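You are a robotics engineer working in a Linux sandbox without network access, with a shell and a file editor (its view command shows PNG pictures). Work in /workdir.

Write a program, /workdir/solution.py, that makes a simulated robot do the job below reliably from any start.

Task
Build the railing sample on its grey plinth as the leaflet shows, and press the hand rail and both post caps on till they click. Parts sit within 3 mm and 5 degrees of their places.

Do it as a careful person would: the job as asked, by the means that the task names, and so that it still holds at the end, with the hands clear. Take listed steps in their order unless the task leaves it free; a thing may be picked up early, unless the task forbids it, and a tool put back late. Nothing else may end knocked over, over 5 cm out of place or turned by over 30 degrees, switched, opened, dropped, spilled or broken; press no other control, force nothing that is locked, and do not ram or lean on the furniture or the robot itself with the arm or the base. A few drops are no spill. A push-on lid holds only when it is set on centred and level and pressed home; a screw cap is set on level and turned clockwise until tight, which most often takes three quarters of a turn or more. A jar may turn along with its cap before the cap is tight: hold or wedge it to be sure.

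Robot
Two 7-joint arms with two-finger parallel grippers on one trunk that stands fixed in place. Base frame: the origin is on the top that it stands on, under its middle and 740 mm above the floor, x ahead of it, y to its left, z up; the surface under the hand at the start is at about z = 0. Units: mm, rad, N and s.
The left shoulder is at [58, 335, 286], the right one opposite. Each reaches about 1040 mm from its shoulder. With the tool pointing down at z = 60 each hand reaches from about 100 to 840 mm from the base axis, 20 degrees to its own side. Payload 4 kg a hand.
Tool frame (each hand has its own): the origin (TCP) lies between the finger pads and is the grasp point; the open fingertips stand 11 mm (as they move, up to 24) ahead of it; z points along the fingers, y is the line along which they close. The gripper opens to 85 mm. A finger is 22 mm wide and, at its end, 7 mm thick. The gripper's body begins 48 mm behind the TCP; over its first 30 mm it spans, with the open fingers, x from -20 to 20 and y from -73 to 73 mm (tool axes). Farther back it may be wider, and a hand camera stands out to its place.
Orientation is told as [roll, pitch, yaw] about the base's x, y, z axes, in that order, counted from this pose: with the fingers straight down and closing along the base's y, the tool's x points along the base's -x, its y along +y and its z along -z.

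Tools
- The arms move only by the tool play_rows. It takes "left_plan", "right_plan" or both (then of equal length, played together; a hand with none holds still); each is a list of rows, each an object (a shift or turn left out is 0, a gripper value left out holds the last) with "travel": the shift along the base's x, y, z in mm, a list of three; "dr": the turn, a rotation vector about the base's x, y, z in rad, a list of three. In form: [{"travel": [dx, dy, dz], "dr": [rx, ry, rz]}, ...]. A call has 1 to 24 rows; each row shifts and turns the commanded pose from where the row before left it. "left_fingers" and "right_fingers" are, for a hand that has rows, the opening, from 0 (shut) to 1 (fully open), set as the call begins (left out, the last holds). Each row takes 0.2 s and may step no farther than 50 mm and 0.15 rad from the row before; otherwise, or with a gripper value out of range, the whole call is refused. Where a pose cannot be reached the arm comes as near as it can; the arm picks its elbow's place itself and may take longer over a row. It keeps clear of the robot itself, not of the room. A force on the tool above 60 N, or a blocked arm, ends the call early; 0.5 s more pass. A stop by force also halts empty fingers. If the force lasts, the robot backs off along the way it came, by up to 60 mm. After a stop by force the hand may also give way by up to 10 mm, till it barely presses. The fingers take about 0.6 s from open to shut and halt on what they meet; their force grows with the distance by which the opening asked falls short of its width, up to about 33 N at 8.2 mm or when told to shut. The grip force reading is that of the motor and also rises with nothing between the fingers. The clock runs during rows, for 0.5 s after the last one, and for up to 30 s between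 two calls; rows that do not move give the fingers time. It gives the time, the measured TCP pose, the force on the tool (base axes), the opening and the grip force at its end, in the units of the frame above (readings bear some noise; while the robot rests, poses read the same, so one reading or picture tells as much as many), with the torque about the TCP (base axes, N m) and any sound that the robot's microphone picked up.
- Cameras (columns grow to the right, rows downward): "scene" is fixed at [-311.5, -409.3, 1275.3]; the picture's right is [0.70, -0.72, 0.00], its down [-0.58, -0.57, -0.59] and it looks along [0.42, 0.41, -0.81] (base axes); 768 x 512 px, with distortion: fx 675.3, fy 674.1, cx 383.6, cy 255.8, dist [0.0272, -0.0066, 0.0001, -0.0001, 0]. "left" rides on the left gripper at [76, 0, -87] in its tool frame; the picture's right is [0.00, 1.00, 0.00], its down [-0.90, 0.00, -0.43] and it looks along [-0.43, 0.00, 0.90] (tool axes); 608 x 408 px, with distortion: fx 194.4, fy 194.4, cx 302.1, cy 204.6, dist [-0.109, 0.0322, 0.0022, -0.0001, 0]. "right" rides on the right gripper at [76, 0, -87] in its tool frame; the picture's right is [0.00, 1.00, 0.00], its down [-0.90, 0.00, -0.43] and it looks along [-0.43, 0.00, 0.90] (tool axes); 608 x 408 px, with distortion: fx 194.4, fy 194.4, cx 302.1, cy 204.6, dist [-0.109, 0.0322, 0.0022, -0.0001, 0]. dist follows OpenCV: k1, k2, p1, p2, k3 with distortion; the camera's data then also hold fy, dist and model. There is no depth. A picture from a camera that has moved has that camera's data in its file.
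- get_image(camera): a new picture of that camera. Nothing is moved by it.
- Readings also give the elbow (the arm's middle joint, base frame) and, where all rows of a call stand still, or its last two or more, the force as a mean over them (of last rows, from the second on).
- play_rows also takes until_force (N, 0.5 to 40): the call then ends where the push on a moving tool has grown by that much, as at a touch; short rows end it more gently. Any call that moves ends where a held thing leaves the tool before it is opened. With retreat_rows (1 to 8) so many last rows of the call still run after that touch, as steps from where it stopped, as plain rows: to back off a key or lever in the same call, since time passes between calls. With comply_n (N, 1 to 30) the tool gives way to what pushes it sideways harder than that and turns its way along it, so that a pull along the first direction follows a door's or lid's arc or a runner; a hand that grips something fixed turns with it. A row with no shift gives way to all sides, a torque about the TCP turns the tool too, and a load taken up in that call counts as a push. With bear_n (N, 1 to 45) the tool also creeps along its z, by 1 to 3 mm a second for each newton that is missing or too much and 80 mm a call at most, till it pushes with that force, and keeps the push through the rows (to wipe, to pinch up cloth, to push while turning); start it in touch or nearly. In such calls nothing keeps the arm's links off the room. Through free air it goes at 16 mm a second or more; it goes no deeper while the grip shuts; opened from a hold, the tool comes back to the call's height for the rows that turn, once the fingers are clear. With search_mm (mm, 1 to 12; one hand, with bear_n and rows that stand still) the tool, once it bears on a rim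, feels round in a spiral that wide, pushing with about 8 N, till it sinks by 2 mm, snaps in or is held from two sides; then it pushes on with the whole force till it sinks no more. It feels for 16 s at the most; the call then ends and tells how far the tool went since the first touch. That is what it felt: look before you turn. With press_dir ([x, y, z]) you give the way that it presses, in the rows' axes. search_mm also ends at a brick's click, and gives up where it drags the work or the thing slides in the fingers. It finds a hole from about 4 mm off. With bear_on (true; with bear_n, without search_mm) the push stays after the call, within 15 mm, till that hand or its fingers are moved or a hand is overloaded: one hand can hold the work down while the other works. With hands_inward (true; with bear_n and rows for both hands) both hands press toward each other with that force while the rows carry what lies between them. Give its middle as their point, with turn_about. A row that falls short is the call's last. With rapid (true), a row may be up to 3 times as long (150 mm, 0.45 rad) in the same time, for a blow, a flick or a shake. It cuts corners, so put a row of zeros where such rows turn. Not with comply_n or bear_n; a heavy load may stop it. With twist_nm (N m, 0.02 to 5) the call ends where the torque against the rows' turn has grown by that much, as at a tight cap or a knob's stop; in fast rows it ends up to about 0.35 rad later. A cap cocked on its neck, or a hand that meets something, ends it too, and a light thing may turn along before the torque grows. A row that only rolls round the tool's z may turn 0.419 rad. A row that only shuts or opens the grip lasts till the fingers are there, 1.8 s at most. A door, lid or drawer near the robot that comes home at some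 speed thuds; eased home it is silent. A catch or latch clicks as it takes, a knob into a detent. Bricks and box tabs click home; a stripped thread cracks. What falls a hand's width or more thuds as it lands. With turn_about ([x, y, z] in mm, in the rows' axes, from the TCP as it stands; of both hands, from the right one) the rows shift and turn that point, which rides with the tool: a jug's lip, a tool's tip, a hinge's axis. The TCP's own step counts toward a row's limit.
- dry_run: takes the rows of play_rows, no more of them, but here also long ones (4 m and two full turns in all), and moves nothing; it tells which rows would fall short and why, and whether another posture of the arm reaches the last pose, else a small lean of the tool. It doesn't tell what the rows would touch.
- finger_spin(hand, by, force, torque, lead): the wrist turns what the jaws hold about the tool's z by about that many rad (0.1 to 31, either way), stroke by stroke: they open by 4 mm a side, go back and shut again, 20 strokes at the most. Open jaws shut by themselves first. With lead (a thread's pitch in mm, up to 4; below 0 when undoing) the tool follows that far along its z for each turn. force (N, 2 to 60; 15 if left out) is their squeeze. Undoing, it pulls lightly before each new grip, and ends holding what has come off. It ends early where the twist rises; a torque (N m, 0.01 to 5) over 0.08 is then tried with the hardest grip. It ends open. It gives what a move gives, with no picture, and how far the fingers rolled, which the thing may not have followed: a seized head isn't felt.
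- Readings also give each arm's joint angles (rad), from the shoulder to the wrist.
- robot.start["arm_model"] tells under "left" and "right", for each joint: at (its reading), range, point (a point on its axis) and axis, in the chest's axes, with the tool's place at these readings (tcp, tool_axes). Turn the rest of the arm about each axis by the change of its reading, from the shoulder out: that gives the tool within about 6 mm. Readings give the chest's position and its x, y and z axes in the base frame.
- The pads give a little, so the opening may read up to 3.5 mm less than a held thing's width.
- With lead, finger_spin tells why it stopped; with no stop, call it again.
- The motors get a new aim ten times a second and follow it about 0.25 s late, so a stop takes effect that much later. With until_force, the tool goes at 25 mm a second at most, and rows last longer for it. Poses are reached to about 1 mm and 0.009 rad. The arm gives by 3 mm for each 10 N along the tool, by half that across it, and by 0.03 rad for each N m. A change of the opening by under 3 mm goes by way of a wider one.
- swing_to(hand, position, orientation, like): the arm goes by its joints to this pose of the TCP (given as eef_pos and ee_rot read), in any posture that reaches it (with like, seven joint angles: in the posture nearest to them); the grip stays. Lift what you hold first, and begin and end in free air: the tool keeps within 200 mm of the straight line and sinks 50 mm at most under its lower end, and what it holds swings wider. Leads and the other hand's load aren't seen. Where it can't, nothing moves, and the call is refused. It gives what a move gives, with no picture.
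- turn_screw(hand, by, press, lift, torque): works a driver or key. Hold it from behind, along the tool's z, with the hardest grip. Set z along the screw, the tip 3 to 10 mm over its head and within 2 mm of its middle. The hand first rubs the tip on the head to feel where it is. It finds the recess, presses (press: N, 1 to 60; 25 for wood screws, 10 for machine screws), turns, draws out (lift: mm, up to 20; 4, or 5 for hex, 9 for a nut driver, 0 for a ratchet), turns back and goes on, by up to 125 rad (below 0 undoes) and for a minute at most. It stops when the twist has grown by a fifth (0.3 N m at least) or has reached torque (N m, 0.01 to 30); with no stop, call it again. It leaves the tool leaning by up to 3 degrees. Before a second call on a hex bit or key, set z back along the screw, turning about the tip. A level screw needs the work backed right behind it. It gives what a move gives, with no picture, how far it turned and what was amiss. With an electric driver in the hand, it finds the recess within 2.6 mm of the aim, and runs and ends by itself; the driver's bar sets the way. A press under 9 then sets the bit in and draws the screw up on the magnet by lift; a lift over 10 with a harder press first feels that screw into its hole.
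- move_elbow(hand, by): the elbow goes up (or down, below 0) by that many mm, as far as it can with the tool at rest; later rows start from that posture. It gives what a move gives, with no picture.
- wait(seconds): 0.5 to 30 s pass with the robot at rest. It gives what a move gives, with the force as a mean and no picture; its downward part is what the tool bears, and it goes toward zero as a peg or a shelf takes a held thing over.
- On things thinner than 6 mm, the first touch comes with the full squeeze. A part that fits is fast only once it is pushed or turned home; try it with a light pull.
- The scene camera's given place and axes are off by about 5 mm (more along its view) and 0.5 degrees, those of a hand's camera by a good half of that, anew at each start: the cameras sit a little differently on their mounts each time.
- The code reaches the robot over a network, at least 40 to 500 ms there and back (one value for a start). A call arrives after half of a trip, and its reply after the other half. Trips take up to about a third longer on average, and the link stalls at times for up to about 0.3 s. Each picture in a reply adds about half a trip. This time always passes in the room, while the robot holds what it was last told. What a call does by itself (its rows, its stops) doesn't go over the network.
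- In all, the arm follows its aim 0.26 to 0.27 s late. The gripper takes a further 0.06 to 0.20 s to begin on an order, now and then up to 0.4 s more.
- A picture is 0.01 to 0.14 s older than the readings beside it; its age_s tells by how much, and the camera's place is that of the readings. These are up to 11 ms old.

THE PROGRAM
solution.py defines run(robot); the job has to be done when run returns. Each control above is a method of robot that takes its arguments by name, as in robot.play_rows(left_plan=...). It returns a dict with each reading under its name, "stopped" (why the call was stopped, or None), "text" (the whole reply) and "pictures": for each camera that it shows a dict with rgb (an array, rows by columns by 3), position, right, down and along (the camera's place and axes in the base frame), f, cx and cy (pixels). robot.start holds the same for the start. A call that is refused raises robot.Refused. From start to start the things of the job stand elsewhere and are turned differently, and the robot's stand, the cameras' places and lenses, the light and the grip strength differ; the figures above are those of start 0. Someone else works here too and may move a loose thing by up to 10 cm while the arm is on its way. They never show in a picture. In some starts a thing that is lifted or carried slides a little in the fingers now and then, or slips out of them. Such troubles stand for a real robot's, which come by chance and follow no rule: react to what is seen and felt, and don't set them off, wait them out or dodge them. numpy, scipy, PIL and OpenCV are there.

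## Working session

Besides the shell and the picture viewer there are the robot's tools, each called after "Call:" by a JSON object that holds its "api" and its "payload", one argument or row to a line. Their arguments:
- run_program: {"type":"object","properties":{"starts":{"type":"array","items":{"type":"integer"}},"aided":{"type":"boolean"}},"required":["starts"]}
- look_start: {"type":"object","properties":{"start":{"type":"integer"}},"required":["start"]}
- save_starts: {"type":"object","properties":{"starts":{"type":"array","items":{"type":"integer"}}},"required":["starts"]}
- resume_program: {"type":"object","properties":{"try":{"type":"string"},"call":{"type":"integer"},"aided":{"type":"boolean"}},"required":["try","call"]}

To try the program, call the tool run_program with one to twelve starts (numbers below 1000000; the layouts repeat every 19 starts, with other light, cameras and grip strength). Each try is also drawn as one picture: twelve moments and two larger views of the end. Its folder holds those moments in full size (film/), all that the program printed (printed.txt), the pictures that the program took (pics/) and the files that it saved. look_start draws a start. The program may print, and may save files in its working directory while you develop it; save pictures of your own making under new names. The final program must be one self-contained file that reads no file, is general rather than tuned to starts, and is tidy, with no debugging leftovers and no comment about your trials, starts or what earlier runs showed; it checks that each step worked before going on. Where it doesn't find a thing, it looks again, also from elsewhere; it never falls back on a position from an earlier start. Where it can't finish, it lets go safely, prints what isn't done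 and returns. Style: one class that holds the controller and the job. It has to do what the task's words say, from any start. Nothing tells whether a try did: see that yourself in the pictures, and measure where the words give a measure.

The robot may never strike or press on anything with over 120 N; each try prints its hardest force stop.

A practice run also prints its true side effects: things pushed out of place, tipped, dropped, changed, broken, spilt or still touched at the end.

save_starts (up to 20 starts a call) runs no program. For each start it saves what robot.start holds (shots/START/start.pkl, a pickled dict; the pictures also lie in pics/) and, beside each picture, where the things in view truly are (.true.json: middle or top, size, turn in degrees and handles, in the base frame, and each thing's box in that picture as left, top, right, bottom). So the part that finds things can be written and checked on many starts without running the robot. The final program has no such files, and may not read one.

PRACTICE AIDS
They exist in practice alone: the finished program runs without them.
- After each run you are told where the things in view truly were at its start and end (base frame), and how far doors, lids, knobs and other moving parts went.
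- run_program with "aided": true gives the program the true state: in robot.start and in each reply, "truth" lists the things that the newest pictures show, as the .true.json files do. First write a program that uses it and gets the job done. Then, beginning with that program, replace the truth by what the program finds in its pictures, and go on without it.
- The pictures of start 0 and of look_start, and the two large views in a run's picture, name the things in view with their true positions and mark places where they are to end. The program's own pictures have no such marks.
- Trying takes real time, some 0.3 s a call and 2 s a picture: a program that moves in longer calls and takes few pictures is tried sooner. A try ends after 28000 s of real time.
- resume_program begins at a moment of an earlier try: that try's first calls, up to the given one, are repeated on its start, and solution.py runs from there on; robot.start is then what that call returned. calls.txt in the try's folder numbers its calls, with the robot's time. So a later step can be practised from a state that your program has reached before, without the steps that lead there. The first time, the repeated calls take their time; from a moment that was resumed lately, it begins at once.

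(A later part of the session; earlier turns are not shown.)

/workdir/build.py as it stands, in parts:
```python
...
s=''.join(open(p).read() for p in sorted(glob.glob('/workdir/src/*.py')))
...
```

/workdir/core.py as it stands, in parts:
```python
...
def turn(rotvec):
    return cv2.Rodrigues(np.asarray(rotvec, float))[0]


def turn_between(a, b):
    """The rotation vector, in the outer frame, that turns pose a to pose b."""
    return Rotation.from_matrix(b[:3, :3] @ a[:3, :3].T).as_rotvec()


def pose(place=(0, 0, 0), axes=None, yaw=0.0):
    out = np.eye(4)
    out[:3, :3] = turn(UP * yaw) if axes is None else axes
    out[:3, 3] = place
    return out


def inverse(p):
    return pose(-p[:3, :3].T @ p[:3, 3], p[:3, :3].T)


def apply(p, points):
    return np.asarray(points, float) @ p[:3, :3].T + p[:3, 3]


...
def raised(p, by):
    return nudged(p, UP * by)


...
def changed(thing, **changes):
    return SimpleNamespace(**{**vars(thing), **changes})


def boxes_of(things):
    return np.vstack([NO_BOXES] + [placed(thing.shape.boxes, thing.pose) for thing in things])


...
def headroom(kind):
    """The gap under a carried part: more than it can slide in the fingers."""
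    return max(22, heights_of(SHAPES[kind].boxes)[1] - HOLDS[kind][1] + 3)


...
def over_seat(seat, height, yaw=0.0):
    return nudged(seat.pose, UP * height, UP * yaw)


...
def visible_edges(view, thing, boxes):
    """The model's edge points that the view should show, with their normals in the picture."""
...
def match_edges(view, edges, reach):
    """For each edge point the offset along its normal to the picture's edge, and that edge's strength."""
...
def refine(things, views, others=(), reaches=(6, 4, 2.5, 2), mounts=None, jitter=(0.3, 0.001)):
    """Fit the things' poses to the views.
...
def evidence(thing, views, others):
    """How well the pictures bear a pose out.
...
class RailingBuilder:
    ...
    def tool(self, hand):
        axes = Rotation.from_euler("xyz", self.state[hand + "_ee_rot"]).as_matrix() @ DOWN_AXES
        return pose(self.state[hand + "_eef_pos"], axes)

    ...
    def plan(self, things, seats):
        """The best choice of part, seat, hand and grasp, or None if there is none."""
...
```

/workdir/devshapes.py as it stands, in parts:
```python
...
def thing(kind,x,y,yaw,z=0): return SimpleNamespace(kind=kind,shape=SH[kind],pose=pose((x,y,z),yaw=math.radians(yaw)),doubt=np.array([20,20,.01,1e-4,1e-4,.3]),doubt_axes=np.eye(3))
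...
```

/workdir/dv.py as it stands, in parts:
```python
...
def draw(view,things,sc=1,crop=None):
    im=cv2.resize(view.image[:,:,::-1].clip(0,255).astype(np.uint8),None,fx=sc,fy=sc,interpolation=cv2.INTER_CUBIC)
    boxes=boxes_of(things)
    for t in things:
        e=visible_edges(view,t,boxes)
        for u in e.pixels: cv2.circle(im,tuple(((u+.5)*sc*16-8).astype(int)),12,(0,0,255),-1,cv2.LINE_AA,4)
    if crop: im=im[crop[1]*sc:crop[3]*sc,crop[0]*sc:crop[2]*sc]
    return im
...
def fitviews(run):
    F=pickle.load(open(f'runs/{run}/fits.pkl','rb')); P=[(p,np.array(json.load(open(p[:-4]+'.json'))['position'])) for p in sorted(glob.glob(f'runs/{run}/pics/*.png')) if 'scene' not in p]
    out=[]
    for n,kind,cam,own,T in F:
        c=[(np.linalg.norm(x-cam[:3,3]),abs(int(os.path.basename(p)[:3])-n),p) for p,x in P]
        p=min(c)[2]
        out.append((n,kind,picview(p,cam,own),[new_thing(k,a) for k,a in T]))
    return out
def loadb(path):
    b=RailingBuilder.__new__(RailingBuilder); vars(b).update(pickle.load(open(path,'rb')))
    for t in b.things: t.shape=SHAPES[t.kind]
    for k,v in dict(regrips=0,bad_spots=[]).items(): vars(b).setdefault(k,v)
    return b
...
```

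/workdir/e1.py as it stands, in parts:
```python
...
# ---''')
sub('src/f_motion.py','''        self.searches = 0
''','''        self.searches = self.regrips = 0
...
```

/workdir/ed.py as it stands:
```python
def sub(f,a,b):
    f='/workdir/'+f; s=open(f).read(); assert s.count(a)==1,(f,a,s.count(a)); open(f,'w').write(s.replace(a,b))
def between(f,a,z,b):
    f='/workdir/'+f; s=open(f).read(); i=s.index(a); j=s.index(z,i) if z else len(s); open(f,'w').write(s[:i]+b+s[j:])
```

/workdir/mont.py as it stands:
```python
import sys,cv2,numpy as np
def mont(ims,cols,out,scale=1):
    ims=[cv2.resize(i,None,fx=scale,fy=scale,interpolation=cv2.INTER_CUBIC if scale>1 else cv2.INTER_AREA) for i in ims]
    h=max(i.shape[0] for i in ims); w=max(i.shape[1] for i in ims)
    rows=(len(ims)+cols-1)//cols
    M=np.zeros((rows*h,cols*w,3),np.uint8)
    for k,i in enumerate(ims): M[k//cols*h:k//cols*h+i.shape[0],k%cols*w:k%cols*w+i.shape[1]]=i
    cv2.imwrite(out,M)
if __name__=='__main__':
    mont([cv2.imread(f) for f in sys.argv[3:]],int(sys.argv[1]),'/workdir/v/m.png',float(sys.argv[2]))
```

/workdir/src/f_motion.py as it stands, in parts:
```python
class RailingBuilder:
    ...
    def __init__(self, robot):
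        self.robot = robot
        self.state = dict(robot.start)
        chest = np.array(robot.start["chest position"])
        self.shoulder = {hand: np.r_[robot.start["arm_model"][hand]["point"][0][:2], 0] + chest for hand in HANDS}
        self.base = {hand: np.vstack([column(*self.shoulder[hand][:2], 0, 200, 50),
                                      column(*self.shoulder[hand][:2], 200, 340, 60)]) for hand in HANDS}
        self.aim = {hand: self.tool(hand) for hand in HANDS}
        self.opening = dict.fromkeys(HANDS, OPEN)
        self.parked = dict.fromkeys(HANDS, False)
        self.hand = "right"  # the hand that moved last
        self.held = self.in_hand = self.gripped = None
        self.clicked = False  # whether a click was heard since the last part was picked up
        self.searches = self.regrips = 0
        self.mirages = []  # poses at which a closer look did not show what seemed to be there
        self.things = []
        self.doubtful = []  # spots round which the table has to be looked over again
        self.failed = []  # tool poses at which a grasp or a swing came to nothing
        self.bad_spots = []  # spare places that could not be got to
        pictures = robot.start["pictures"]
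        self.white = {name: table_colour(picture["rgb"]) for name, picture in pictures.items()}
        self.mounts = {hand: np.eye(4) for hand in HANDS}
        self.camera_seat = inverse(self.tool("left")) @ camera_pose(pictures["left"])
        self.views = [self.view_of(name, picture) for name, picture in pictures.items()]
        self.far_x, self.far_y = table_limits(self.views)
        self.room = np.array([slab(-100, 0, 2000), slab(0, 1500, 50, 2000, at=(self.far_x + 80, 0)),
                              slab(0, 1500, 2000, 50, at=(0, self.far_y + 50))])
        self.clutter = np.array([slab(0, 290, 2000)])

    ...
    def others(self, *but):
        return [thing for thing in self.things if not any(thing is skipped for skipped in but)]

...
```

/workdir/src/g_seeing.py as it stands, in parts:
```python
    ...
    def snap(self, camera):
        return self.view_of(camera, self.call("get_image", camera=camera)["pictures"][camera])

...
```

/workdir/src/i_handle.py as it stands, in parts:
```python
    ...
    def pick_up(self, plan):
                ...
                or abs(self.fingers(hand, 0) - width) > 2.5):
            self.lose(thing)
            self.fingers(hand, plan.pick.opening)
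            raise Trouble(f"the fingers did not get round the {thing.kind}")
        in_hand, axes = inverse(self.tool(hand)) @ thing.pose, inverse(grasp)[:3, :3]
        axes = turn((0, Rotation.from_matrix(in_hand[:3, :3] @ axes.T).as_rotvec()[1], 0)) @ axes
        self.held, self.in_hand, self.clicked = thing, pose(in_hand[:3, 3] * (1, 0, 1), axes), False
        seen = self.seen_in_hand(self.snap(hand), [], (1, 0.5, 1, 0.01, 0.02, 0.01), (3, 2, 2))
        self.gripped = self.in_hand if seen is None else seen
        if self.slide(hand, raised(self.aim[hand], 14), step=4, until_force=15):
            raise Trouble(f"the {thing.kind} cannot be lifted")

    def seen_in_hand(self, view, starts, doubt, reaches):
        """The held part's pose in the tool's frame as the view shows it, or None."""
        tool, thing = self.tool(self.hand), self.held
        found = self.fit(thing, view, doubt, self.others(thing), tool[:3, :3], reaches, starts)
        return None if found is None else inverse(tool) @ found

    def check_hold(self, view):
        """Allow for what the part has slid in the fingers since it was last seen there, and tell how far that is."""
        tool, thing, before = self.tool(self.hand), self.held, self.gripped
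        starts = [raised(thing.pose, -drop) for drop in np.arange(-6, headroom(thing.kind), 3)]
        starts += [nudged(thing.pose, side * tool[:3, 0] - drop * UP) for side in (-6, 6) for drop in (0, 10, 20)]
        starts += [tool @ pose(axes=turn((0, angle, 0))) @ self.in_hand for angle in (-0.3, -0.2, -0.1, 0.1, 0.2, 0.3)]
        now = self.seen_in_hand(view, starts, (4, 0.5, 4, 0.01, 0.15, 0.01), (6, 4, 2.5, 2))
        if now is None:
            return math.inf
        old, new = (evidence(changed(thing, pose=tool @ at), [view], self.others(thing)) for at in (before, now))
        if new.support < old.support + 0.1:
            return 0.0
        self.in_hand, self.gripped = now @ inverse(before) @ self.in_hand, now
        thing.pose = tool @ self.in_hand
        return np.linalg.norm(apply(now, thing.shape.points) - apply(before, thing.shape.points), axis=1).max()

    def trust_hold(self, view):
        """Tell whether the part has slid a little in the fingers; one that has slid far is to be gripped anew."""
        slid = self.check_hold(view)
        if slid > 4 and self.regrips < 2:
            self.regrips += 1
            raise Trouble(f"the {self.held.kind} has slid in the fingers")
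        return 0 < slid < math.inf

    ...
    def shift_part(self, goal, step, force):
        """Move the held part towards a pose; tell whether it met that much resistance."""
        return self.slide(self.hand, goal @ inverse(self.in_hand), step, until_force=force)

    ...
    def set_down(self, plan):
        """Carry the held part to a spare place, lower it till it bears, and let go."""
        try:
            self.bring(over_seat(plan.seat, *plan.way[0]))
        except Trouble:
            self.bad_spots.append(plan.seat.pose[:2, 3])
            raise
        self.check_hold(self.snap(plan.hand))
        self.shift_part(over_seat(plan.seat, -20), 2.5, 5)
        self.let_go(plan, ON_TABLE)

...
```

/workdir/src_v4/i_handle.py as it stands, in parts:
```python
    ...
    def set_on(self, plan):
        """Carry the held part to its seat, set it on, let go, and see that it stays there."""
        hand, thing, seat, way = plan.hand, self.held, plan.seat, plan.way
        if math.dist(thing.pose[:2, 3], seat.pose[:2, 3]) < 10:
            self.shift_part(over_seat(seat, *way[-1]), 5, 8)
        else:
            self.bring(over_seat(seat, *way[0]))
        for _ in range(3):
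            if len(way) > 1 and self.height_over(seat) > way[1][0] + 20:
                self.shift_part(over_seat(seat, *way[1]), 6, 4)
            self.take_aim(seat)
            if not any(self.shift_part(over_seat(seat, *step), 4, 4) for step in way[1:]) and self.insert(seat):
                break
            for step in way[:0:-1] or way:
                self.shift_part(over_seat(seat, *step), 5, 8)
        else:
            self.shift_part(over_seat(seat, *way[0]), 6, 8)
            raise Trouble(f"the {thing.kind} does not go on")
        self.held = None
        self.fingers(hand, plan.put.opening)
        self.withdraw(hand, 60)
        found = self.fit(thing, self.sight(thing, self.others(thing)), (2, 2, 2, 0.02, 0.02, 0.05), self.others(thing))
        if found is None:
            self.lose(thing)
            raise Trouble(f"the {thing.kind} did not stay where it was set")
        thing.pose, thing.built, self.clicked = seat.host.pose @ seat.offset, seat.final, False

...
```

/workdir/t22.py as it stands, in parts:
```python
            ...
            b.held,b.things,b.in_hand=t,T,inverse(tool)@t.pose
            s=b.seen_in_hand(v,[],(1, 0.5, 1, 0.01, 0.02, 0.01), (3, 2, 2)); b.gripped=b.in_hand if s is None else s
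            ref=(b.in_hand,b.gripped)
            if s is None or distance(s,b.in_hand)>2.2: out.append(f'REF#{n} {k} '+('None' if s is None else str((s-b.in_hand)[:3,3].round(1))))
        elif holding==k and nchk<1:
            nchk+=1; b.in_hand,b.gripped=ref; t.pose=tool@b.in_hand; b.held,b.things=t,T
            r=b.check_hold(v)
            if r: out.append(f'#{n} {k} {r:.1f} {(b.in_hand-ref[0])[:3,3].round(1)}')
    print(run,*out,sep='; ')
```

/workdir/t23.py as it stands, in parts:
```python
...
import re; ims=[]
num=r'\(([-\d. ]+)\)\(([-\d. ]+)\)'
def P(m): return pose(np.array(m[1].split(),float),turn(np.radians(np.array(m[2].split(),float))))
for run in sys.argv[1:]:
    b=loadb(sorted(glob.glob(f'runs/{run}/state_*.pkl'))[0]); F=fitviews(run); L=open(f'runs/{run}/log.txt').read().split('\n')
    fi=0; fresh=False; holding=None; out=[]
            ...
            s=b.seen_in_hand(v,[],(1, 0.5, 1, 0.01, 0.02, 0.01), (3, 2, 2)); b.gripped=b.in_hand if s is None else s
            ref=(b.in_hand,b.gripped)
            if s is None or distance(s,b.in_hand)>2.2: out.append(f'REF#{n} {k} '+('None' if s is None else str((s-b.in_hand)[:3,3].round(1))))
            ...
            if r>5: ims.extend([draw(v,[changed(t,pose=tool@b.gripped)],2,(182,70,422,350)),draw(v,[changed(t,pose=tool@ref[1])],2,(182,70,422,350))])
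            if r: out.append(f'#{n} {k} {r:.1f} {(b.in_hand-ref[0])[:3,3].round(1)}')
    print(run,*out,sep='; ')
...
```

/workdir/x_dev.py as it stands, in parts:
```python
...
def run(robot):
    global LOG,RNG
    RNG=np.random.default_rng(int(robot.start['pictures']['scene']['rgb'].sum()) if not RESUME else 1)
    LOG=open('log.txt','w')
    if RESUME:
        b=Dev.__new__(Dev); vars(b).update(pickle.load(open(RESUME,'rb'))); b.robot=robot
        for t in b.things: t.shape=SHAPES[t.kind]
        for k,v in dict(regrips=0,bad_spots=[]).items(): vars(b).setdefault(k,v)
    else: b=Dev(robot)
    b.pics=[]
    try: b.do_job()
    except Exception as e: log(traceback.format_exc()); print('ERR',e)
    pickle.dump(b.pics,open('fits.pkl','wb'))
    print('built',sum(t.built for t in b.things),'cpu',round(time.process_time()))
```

View /workdir/v/m.png

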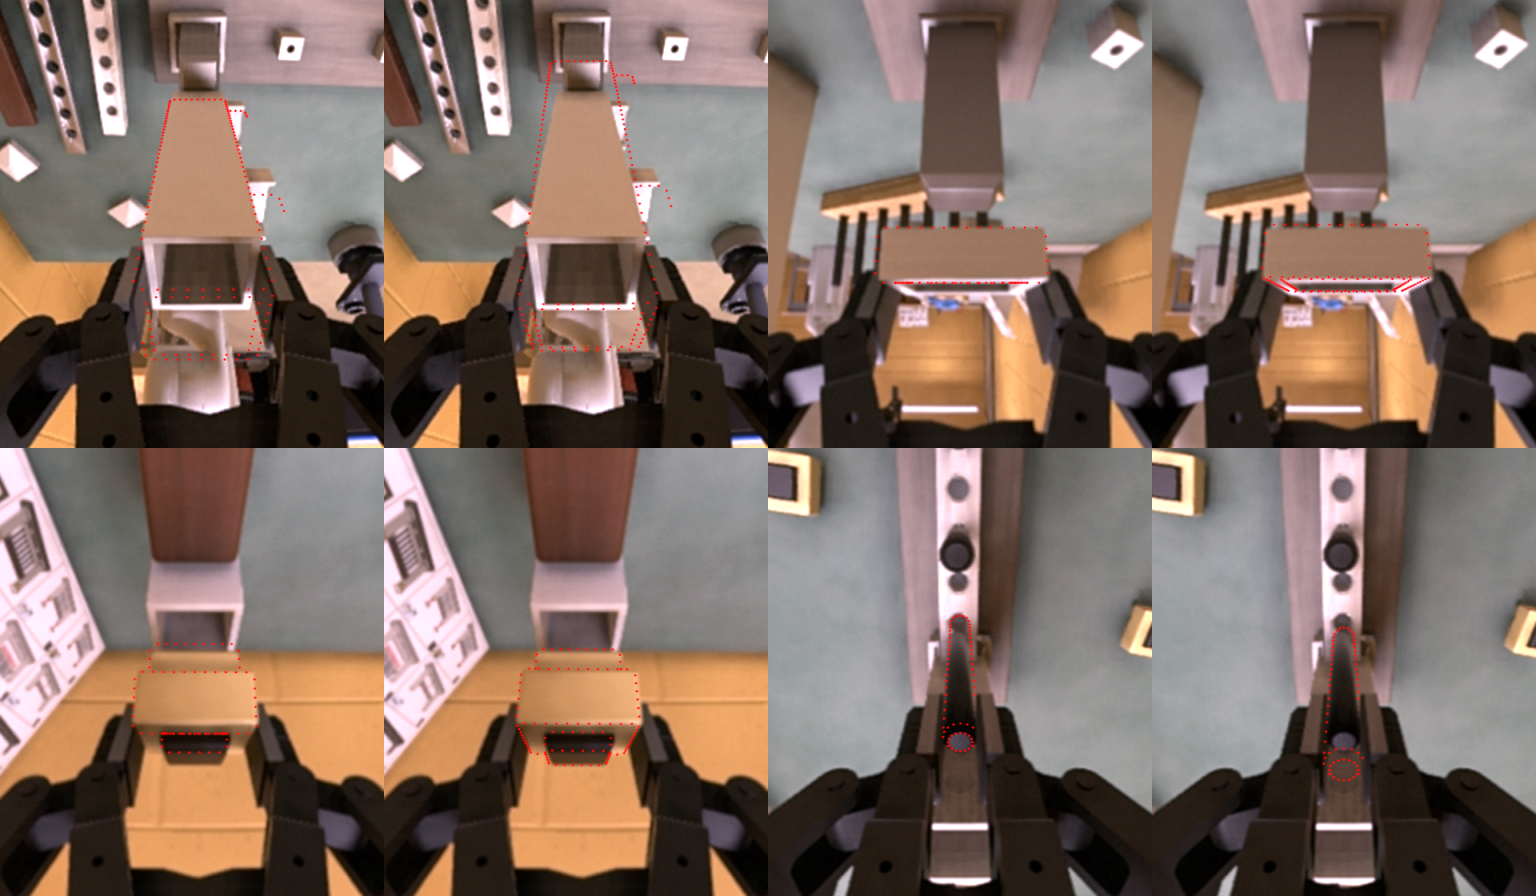

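```bash
cd /workdir; grep 'PICK #15[0-9]\|PICK #16' runs/018_start9/log.txt; cat > t24.py <<'E'
from dv import *
import re
num=r'\(([-\d. ]+)\)\(([-\d. ]+)\)'
def P(m): return pose(np.array(m[1].split(),float),turn(np.radians(np.array(m[2].split(),float))))
ims=[]
for run,n0,n1,hand in (('018_start9',171,176,'left'),('018_start5',300,305,'right'),('018_start14',None,None,None))[:2]:
    b=loadb(sorted(glob.glob(f'runs/{run}/state_*.pkl'))[0]); F=fitviews(run)
    f0=[f for f in F if f[0]==n0][0]; f1=[f for f in F if f[0]==n1][0]
    T=lambda v: v.camera@inverse(b.mounts[hand])@inverse(b.camera_seat)
    ih=inverse(T(f0[2]))@f0[3][0].pose; tool=T(f1[2]); v=f1[2]; t=f1[3][0]; R=[]
    print('tool z',tool[:3,2])
    for dx in range(-16,17,4):
      for dz in range(0,45,4):
        for a in (-0.1,0,0.1):
            x=changed(t,pose=tool@pose((dx,0,dz),turn((0,a,0)))@ih,doubt=np.array((4, 0.5, 4, 0.01, 0.15, 0.01)),doubt_axes=tool[:3,:3])
            refine([x],[v],f1[3][1:]); e=evidence(x,[v],f1[3][1:]); d=inverse(tool)@x.pose@inverse(ih)
            R.append((round(e.support,2),round(e.seen),d[:3,3].round(1).tolist(),round(math.degrees(turn_between(np.eye(4),d)[1]),1),x))
    R.sort(key=lambda r:-r[0]); 
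    for r in R[:40:5]: print(r[:4])
    ims.append(draw(v,[R[0][4]],2,(182,70,422,350)))
mont([np.clip(i*1.4,0,255).astype(np.uint8) for i in ims],4,'v/m.png',0.8)
E
python t24.py
```

```text
PICK #161 sleeve left (159.1 -291.6 0.0) pitch -0.4 open 60 60 to (386.3 321.1 31.6) cost 10.2 cpu 63
tool z [-0.39  0.   -0.92]
(np.float64(0.69), 110, [5.7, -0.1, 22.3], -7.8)
(np.float64(0.56), 107, [9.1, -0.1, 22.0], -6.2)
(np.float64(0.51), 110, [5.8, 0.2, 20.1], -4.8)
(np.float64(0.49), 119, [0.2, -0.0, -0.8], -6.6)
(np.float64(0.46), 120, [-3.4, 0.2, 3.3], -0.8)
(np.float64(0.44), 109, [13.6, 0.7, 15.4], -4.9)
(np.float64(0.43), 113, [6.2, 0.2, 18.8], -0.3)
(np.float64(0.42), 109, [3.6, 0.7, 17.5], -5.5)
tool z [-0.  0. -1.]
(np.float64(0.71), 34, [-13.1, -0.4, 29.8], -6.4)
(np.float64(0.68), 37, [-12.5, -0.3, 29.7], -1.7)
(np.float64(0.66), 41, [-10.6, -0.4, 27.8], 4.8)
(np.float64(0.65), 42, [-13.5, -0.5, 30.9], 4.7)
(np.float64(0.64), 36, [-8.0, -0.2, 22.0], -6.9)
(np.float64(0.63), 44, [1.9, 0.3, 12.9], 6.2)
(np.float64(0.62), 36, [-9.7, -0.4, 28.3], -5.1)
(np.float64(0.6), 43, [-15.5, -0.5, 29.2], 6.2)
```

```bash
cd /workdir; python - <<'E'
from ed import *
sub('src/i_handle.py','''        self.gripped = self.in_hand if seen is None else seen
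''','''        self.gripped, self.misread = self.in_hand, np.eye(4) if seen is None else seen @ inverse(self.in_hand)
''')
between('src/i_handle.py','        tool, thing, before = self.tool(self.hand), self.held, self.gripped','    def trust_hold','''        tool, thing, before = self.tool(self.hand), self.held, self.misread @ self.in_hand
        old = evidence(changed(thing, pose=tool @ before), [view], self.others(thing))
        if old.support > 0.8:
            return 0.0
        drops = np.arange(-3, headroom(thing.kind), 3)
        slides = [(0, drop, 0) for drop in drops] + [(side, drop, 0) for side in (-6, 6) for drop in drops[1::3]]
        slides += [(0, drop, angle) for angle in (-0.3, -0.2, -0.1, 0.1, 0.2, 0.3) for drop in drops[1::2]]
        starts = [raised(tool @ pose((side, 0, 0), turn((0, angle, 0))) @ self.gripped, -drop)
                  for side, drop, angle in slides]
        now = self.seen_in_hand(view, starts, (4, 0.5, 4, 0.01, 0.08, 0.01), (6, 4, 2.5, 2))
        if now is None:
            return math.inf
        new = evidence(changed(thing, pose=tool @ now), [view], self.others(thing))
        if new.support < old.support + 0.1 or new.support * new.seen < 1.05 * old.support * old.seen:
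            return 0.0
        self.in_hand = inverse(self.misread) @ now
        thing.pose = tool @ self.in_hand
        return np.linalg.norm(apply(now, thing.shape.points) - apply(before, thing.shape.points), axis=1).max()

''')
sub('src/f_motion.py','''        self.held = self.in_hand = self.gripped = None
''','''        self.held = None
        self.in_hand = self.gripped = None  # the held part's pose in the tool's frame: now, and when it was gripped
        self.misread = np.eye(4)  # how the camera's idea of that pose is off
''')
sub('src/i_handle.py','''        self.check_hold(self.snap(plan.hand))
        self.shift_part(over_seat(plan.seat, -20), 2.5, 5)
''','''        if self.check_hold(self.snap(plan.hand)):
            self.shift_part(over_seat(plan.seat, *plan.way[0]), 4, 5)
        self.shift_part(over_seat(plan.seat, -20), 2.5, 5)
''')
sub('t22.py','b.gripped=b.in_hand if s is None else s','b.gripped=b.in_hand; b.misread=np.eye(4) if s is None else s@inverse(b.in_hand)')
sub('t22.py',"{(b.in_hand-ref[0])[:3,3].round(1)}","{(b.in_hand-ref[0])[:3,3].round(1)} {math.degrees(turn_between(ref[0],b.in_hand)[1]):.1f}")
sub('x_dev.py','dict(regrips=0,bad_spots=[])','dict(regrips=0,bad_spots=[],misread=np.eye(4))')
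E
python build.py; (python t22.py 018_start{1,3,4,5,9,12,13} > v/a.txt &  time python t22.py 018_start{14,15,17} 015_start{7,10}; wait; cat v/a.txt)
```

```text
018_start14; #66 skirt 1.2 [-1.   0.2  0.3] -0.4; #91 skirt 8.8 [ 3.6 -0.1  5.1] 4.8; #523 sleeve 3.2 [0.7 0.4 2.9] 0.3; #1183 sleeve 14.1 [ 4.6 -0.6 13.2] -0.0
018_start15; #89 skirt 1.0 [-0.6  0.   0.1] 0.8; #325 baluster 1.9 [-0.5  0.2  1. ] 0.4; #347 baluster 3.0 [-0.2  0.1  2. ] 0.9; #502 top rail 2.0 [-0.   0.  -0.4] 0.7
018_start17; #282 baluster 13.2 [-2.4  0.3  9.4] 3.0; #421 baluster 10.9 [-5.9  0.   8.2] 0.6; #510 hand rail 3.7 [0.  0.1 2. ] 0.7; #556 light 12.7 [ 9.1  0.  -3.8] 17.6
015_start7; #82 block 1.7 [-0.4  0.7  0.8] 1.4; #125 sleeve 0.8 [ 0.  -0.1 -0.2] -0.0; #147 sleeve 1.0 [-0.2  0.   0.3] 0.1; #313 baluster 2.7 [0.1 0.1 1.8] 0.9; #382 hand rail 3.1 [0.2 0.2 1.4] -0.7
015_start10; #209 bottom rail 4.2 [ 0.2 -0.   4. ] -0.1; #232 baluster 12.7 [ 1.8  0.3 12.5] 0.2
018_start1; #264 sleeve 1.0 [ 0.1 -0.3  0.1] 0.1
018_start3
018_start4; #97 block 1.9 [-1.2  0.   1.2] 0.5; #413 baluster 1.5 [-1.5  0.2 -0.1] -0.8
018_start5; #87 skirt 3.1 [0.5 0.1 1.3] 2.9; #305 baluster 17.9 [ 3.2  0.2 17.3] 2.8
018_start9; #70 skirt 2.9 [0.2 0.1 1.2] 2.7; #176 sleeve 41.7 [-24.7   0.8  30.4] -10.9
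018_start12; #70 skirt 1.1 [-0.7  0.  -0.1] -0.9
018_start13; #39 skirt 3.5 [-1.4 -0.   1. ] -3.7; #295 baluster 7.0 [-0.3  0.1  6.9] -0.6; #338 baluster 9.5 [-0.6  0.2  9.5] -0.2; #359 top rail 0.8 [-0.1  0.  -0.4] -0.1
real	1m45.560s
user	2m40.310s
sys	0m3.029s
```

```bash
cd /workdir; sed -e "s/            if r: out.append/            if r>5: ims.extend([draw(v0,[t0],4,(252,170,352,310)),draw(v,[changed(t,pose=tool@b.misread@ref[0])],4,(252,170,352,310)),draw(v,[changed(t,pose=tool@b.misread@b.in_hand)],4,(252,170,352,310))])\n            if r: out.append/" -e "s/^import re/import re; ims=[]/" -e "s/elif holding==k and nchk<1:/elif holding==k and nchk<1 and n in (282,421,556):/" -e "s/            ref=(b.in_hand,b.gripped)/            ref=(b.in_hand,b.gripped); v0=v; t0=changed(t,pose=tool@b.misread@b.in_hand)/" t22.py > t23.py; echo "mont([np.clip(255*(i/255.)**0.6*1.2,0,255).astype(np.uint8) for i in ims],6,'v/m.png',0.65)" >> t23.py; python t23.py 018_start17; grep -A1 -E '#(282|421|556) fit (bal|light)' runs/018_start17/log.txt
```

```text
018_start17; #282 baluster 13.2 [-2.4  0.3  9.4] 3.0; #421 baluster 10.9 [-5.9  0.   8.2] 0.6; #556 light 12.7 [ 9.1  0.  -3.8] 17.6
  #282 fit baluster (-0.1 -0.2 -1.3)(0.1 -1.1 -0.0) sup 0.71 gaps 0.00 seen 51
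  #282 fit plinth (-0.1 -0.3 0.0)(0.0 -0.0 0.0) sup 0.81 gaps 0.00 seen 209
--
  #421 fit baluster (-3.3 0.1 -2.3)(0.1 0.2 -0.0) sup 0.74 gaps 0.00 seen 36
  #421 fit plinth (0.0 0.5 0.0)(0.0 -0.0 -0.1) sup 0.81 gaps 0.02 seen 192
--
  #556 fit light (9.7 -0.1 -1.5)(0.0 -17.5 -0.0) sup 0.72 gaps 0.00 seen 70
  #556 fit plinth (2.0 0.5 0.0)(0.0 -0.0 -0.2) sup 0.82 gaps 0.00 seen 94
```

View /workdir/v/m.png

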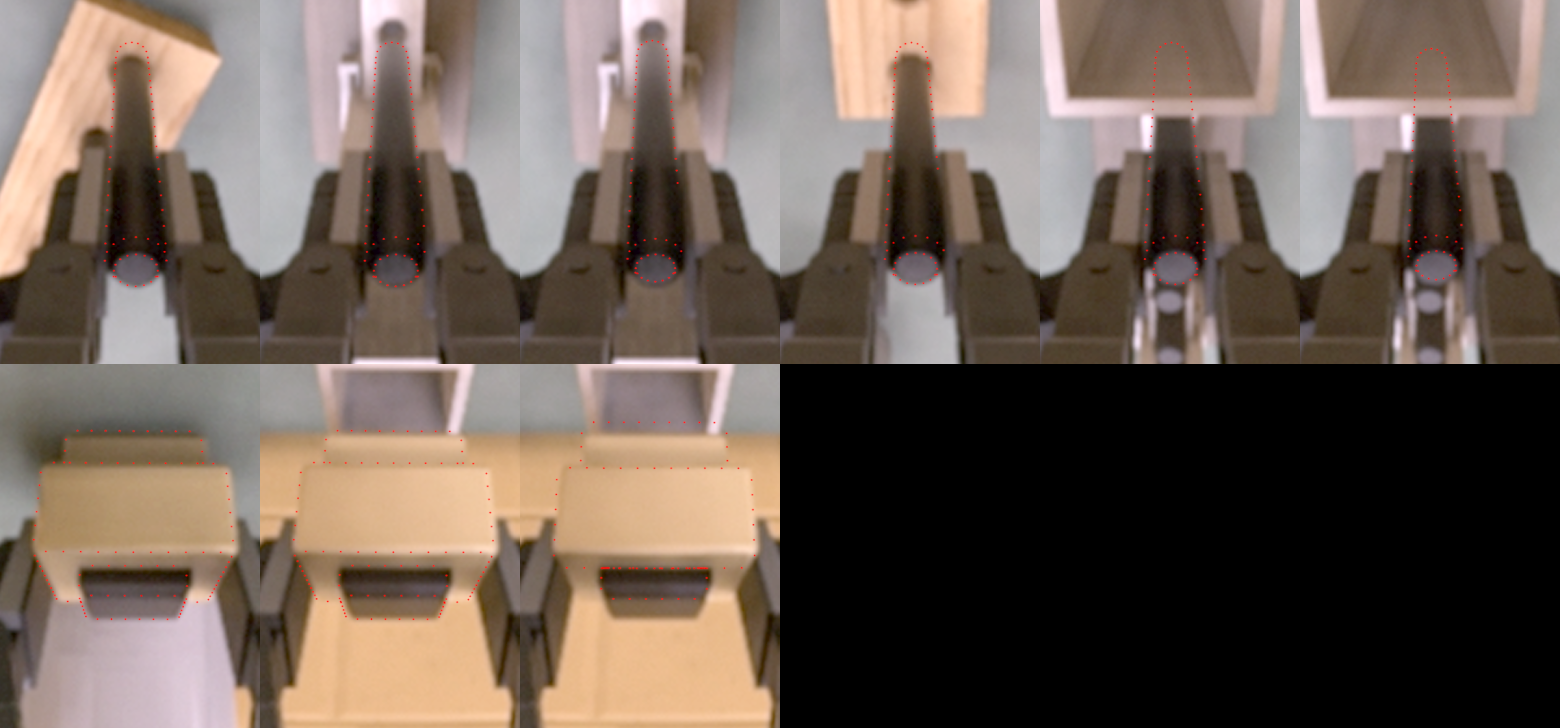

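```bash
cd /workdir; cat > t25.py <<'E'
from dv import *
import re
num=r'\(([-\d. ]+)\)\(([-\d. ]+)\)'
def P(m): return pose(np.array(m[1].split(),float),turn(np.radians(np.array(m[2].split(),float))))
def marks(view,thing,others):
    edges=visible_edges(view,thing,boxes_of([thing,*others]))
    offset,strength=match_edges(view,edges,3)
    edges.pixels=edges.pixels+edges.normals*offset[:,None]
    edges.weight=edges.weight*np.abs(edges.gradient[:,2])*np.clip(strength/6-0.3,0,1)*np.where(edges.outline,0.5,1)
    return edges
def stayed(view,e):
    offset,strength=match_edges(view,e,2.5)
    return np.average(np.exp(-(offset/1.2)**2)*np.clip(strength/3-0.3,0,1),weights=e.weight+1e-9)
import collections; R=collections.defaultdict(list)
for run in sys.argv[1:]:
    F=fitviews(run); L=open(f'runs/{run}/log.txt').read().split('\n')
    fi=0; fresh=False; holding=None; out=[]
    for l in L:
        if 'fingers=0 ' in l: fresh=True; nchk=0
        elif 'fingers=' in l: holding=None; fresh=False
        if ' fit ' not in l: continue
        n,k,v,T=F[fi]; fi+=1
        m=re.search(num,l); t=T[0]
        if fresh:
            fresh=False; holding=k
            if m: t.pose=t.pose@inverse(P(m))
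            e=marks(v,t,T[1:])
        elif holding==k and nchk<1:
            nchk+=1; R[k].append((round(stayed(v,e),2),run[1:3]+'_'+run[9:]+f'#{n}'))
for k,r in R.items():
    r.sort(); print(k,len(r),' '.join(f'{a}:{b}' if a<0.62 else f'{a}' for a,b in r))
E
python t25.py 018_start{1,3,4,5,9,12,13,14,15,17} 015_start{0,2,7,10}
```

```text
Traceback (most recent call last):
  File "/workdir/t25.py", line 29, in <module>
    nchk+=1; R[k].append((round(stayed(v,e),2),run[1:3]+'_'+run[9:]+f'#{n}'))
                                ~~~~~~^^^^^
  File "/workdir/t25.py", line 13, in stayed
    return np.average(np.exp(-(offset/1.2)**2)*np.clip(strength/3-0.3,0,1),weights=e.weight+1e-9)
           ~~~~~~~~~~^^^^^^^^^^^^^^^^^^^^^^^^^^^^^^^^^^^^^^^^^^^^^^^^^^^^^^^^^^^^^^^^^^^^^^^^^^^^
ZeroDivisionError: Weights sum to zero, can't be normalized
```

```bash
cd /workdir && ls && wc -l src/*.py && cat t25.py
```

```text
__pycache__
base.py
build.py
core.py
devshapes.py
dv.py
e1.py
ed.py
ex.py
ex2.py
geo.py
kin0.py
m1.pkl
m1.py
m2.pkl
m2.py
m3.py
m4.pkl
m4.py
mont.py
pics
runs
shots
solution.py
src
src_old
src_v2
src_v3
src_v4
st.py
start0
t1.py
t10.py
t11.py
t12.py
t13.py
t14.py
t15.py
t16.py
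t17.py
t18.py
t19.py
t2.py
t20.py
t21.py
t22.py
t23.py
t24.py
t25.py
t3.py
t4.py
t5.py
t6.py
t7.py
t8.py
t9.py
v
x_dev.py
x_noise.py
x_survey.py
x_t.py
    92 src/a_head.py
   288 src/b_shapes.py
   147 src/c_vision.py
   189 src/d_find.py
   172 src/e_arm.py
   224 src/f_motion.py
   267 src/g_seeing.py
   211 src/h_plan.py
   327 src/i_handle.py
  1917 total
from dv import *
import re
num=r'\(([-\d. ]+)\)\(([-\d. ]+)\)'
def P(m): return pose(np.array(m[1].split(),float),turn(np.radians(np.array(m[2].split(),float))))
def marks(view,thing,others):
    edges=visible_edges(view,thing,boxes_of([thing,*others]))
    offset,strength=match_edges(view,edges,3)
    edges.pixels=edges.pixels+edges.normals*offset[:,None]
    edges.weight=edges.weight*np.abs(edges.gradient[:,2])*np.clip(strength/6-0.3,0,1)*np.where(edges.outline,0.5,1)
    return edges
def stayed(view,e):
    offset,strength=match_edges(view,e,2.5)
    return np.average(np.exp(-(offset/1.2)**2)*np.clip(strength/3-0.3,0,1),weights=e.weight+1e-9)
import collections; R=collections.defaultdict(list)
for run in sys.argv[1:]:
    F=fitviews(run); L=open(f'runs/{run}/log.txt').read().split('\n')
    fi=0; fresh=False; holding=None; out=[]
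    for l in L:
        if 'fingers=0 ' in l: fresh=True; nchk=0
        elif 'fingers=' in l: holding=None; fresh=False
        if ' fit ' not in l: continue
        n,k,v,T=F[fi]; fi+=1
        m=re.search(num,l); t=T[0]
        if fresh:
            fresh=False; holding=k
            if m: t.pose=t.pose@inverse(P(m))
            e=marks(v,t,T[1:])
        elif holding==k and nchk<1:
            nchk+=1; R[k].append((round(stayed(v,e),2),run[1:3]+'_'+run[9:]+f'#{n}'))
for k,r in R.items():
    r.sort(); print(k,len(r),' '.join(f'{a}:{b}' if a<0.62 else f'{a}' for a,b in r))
```

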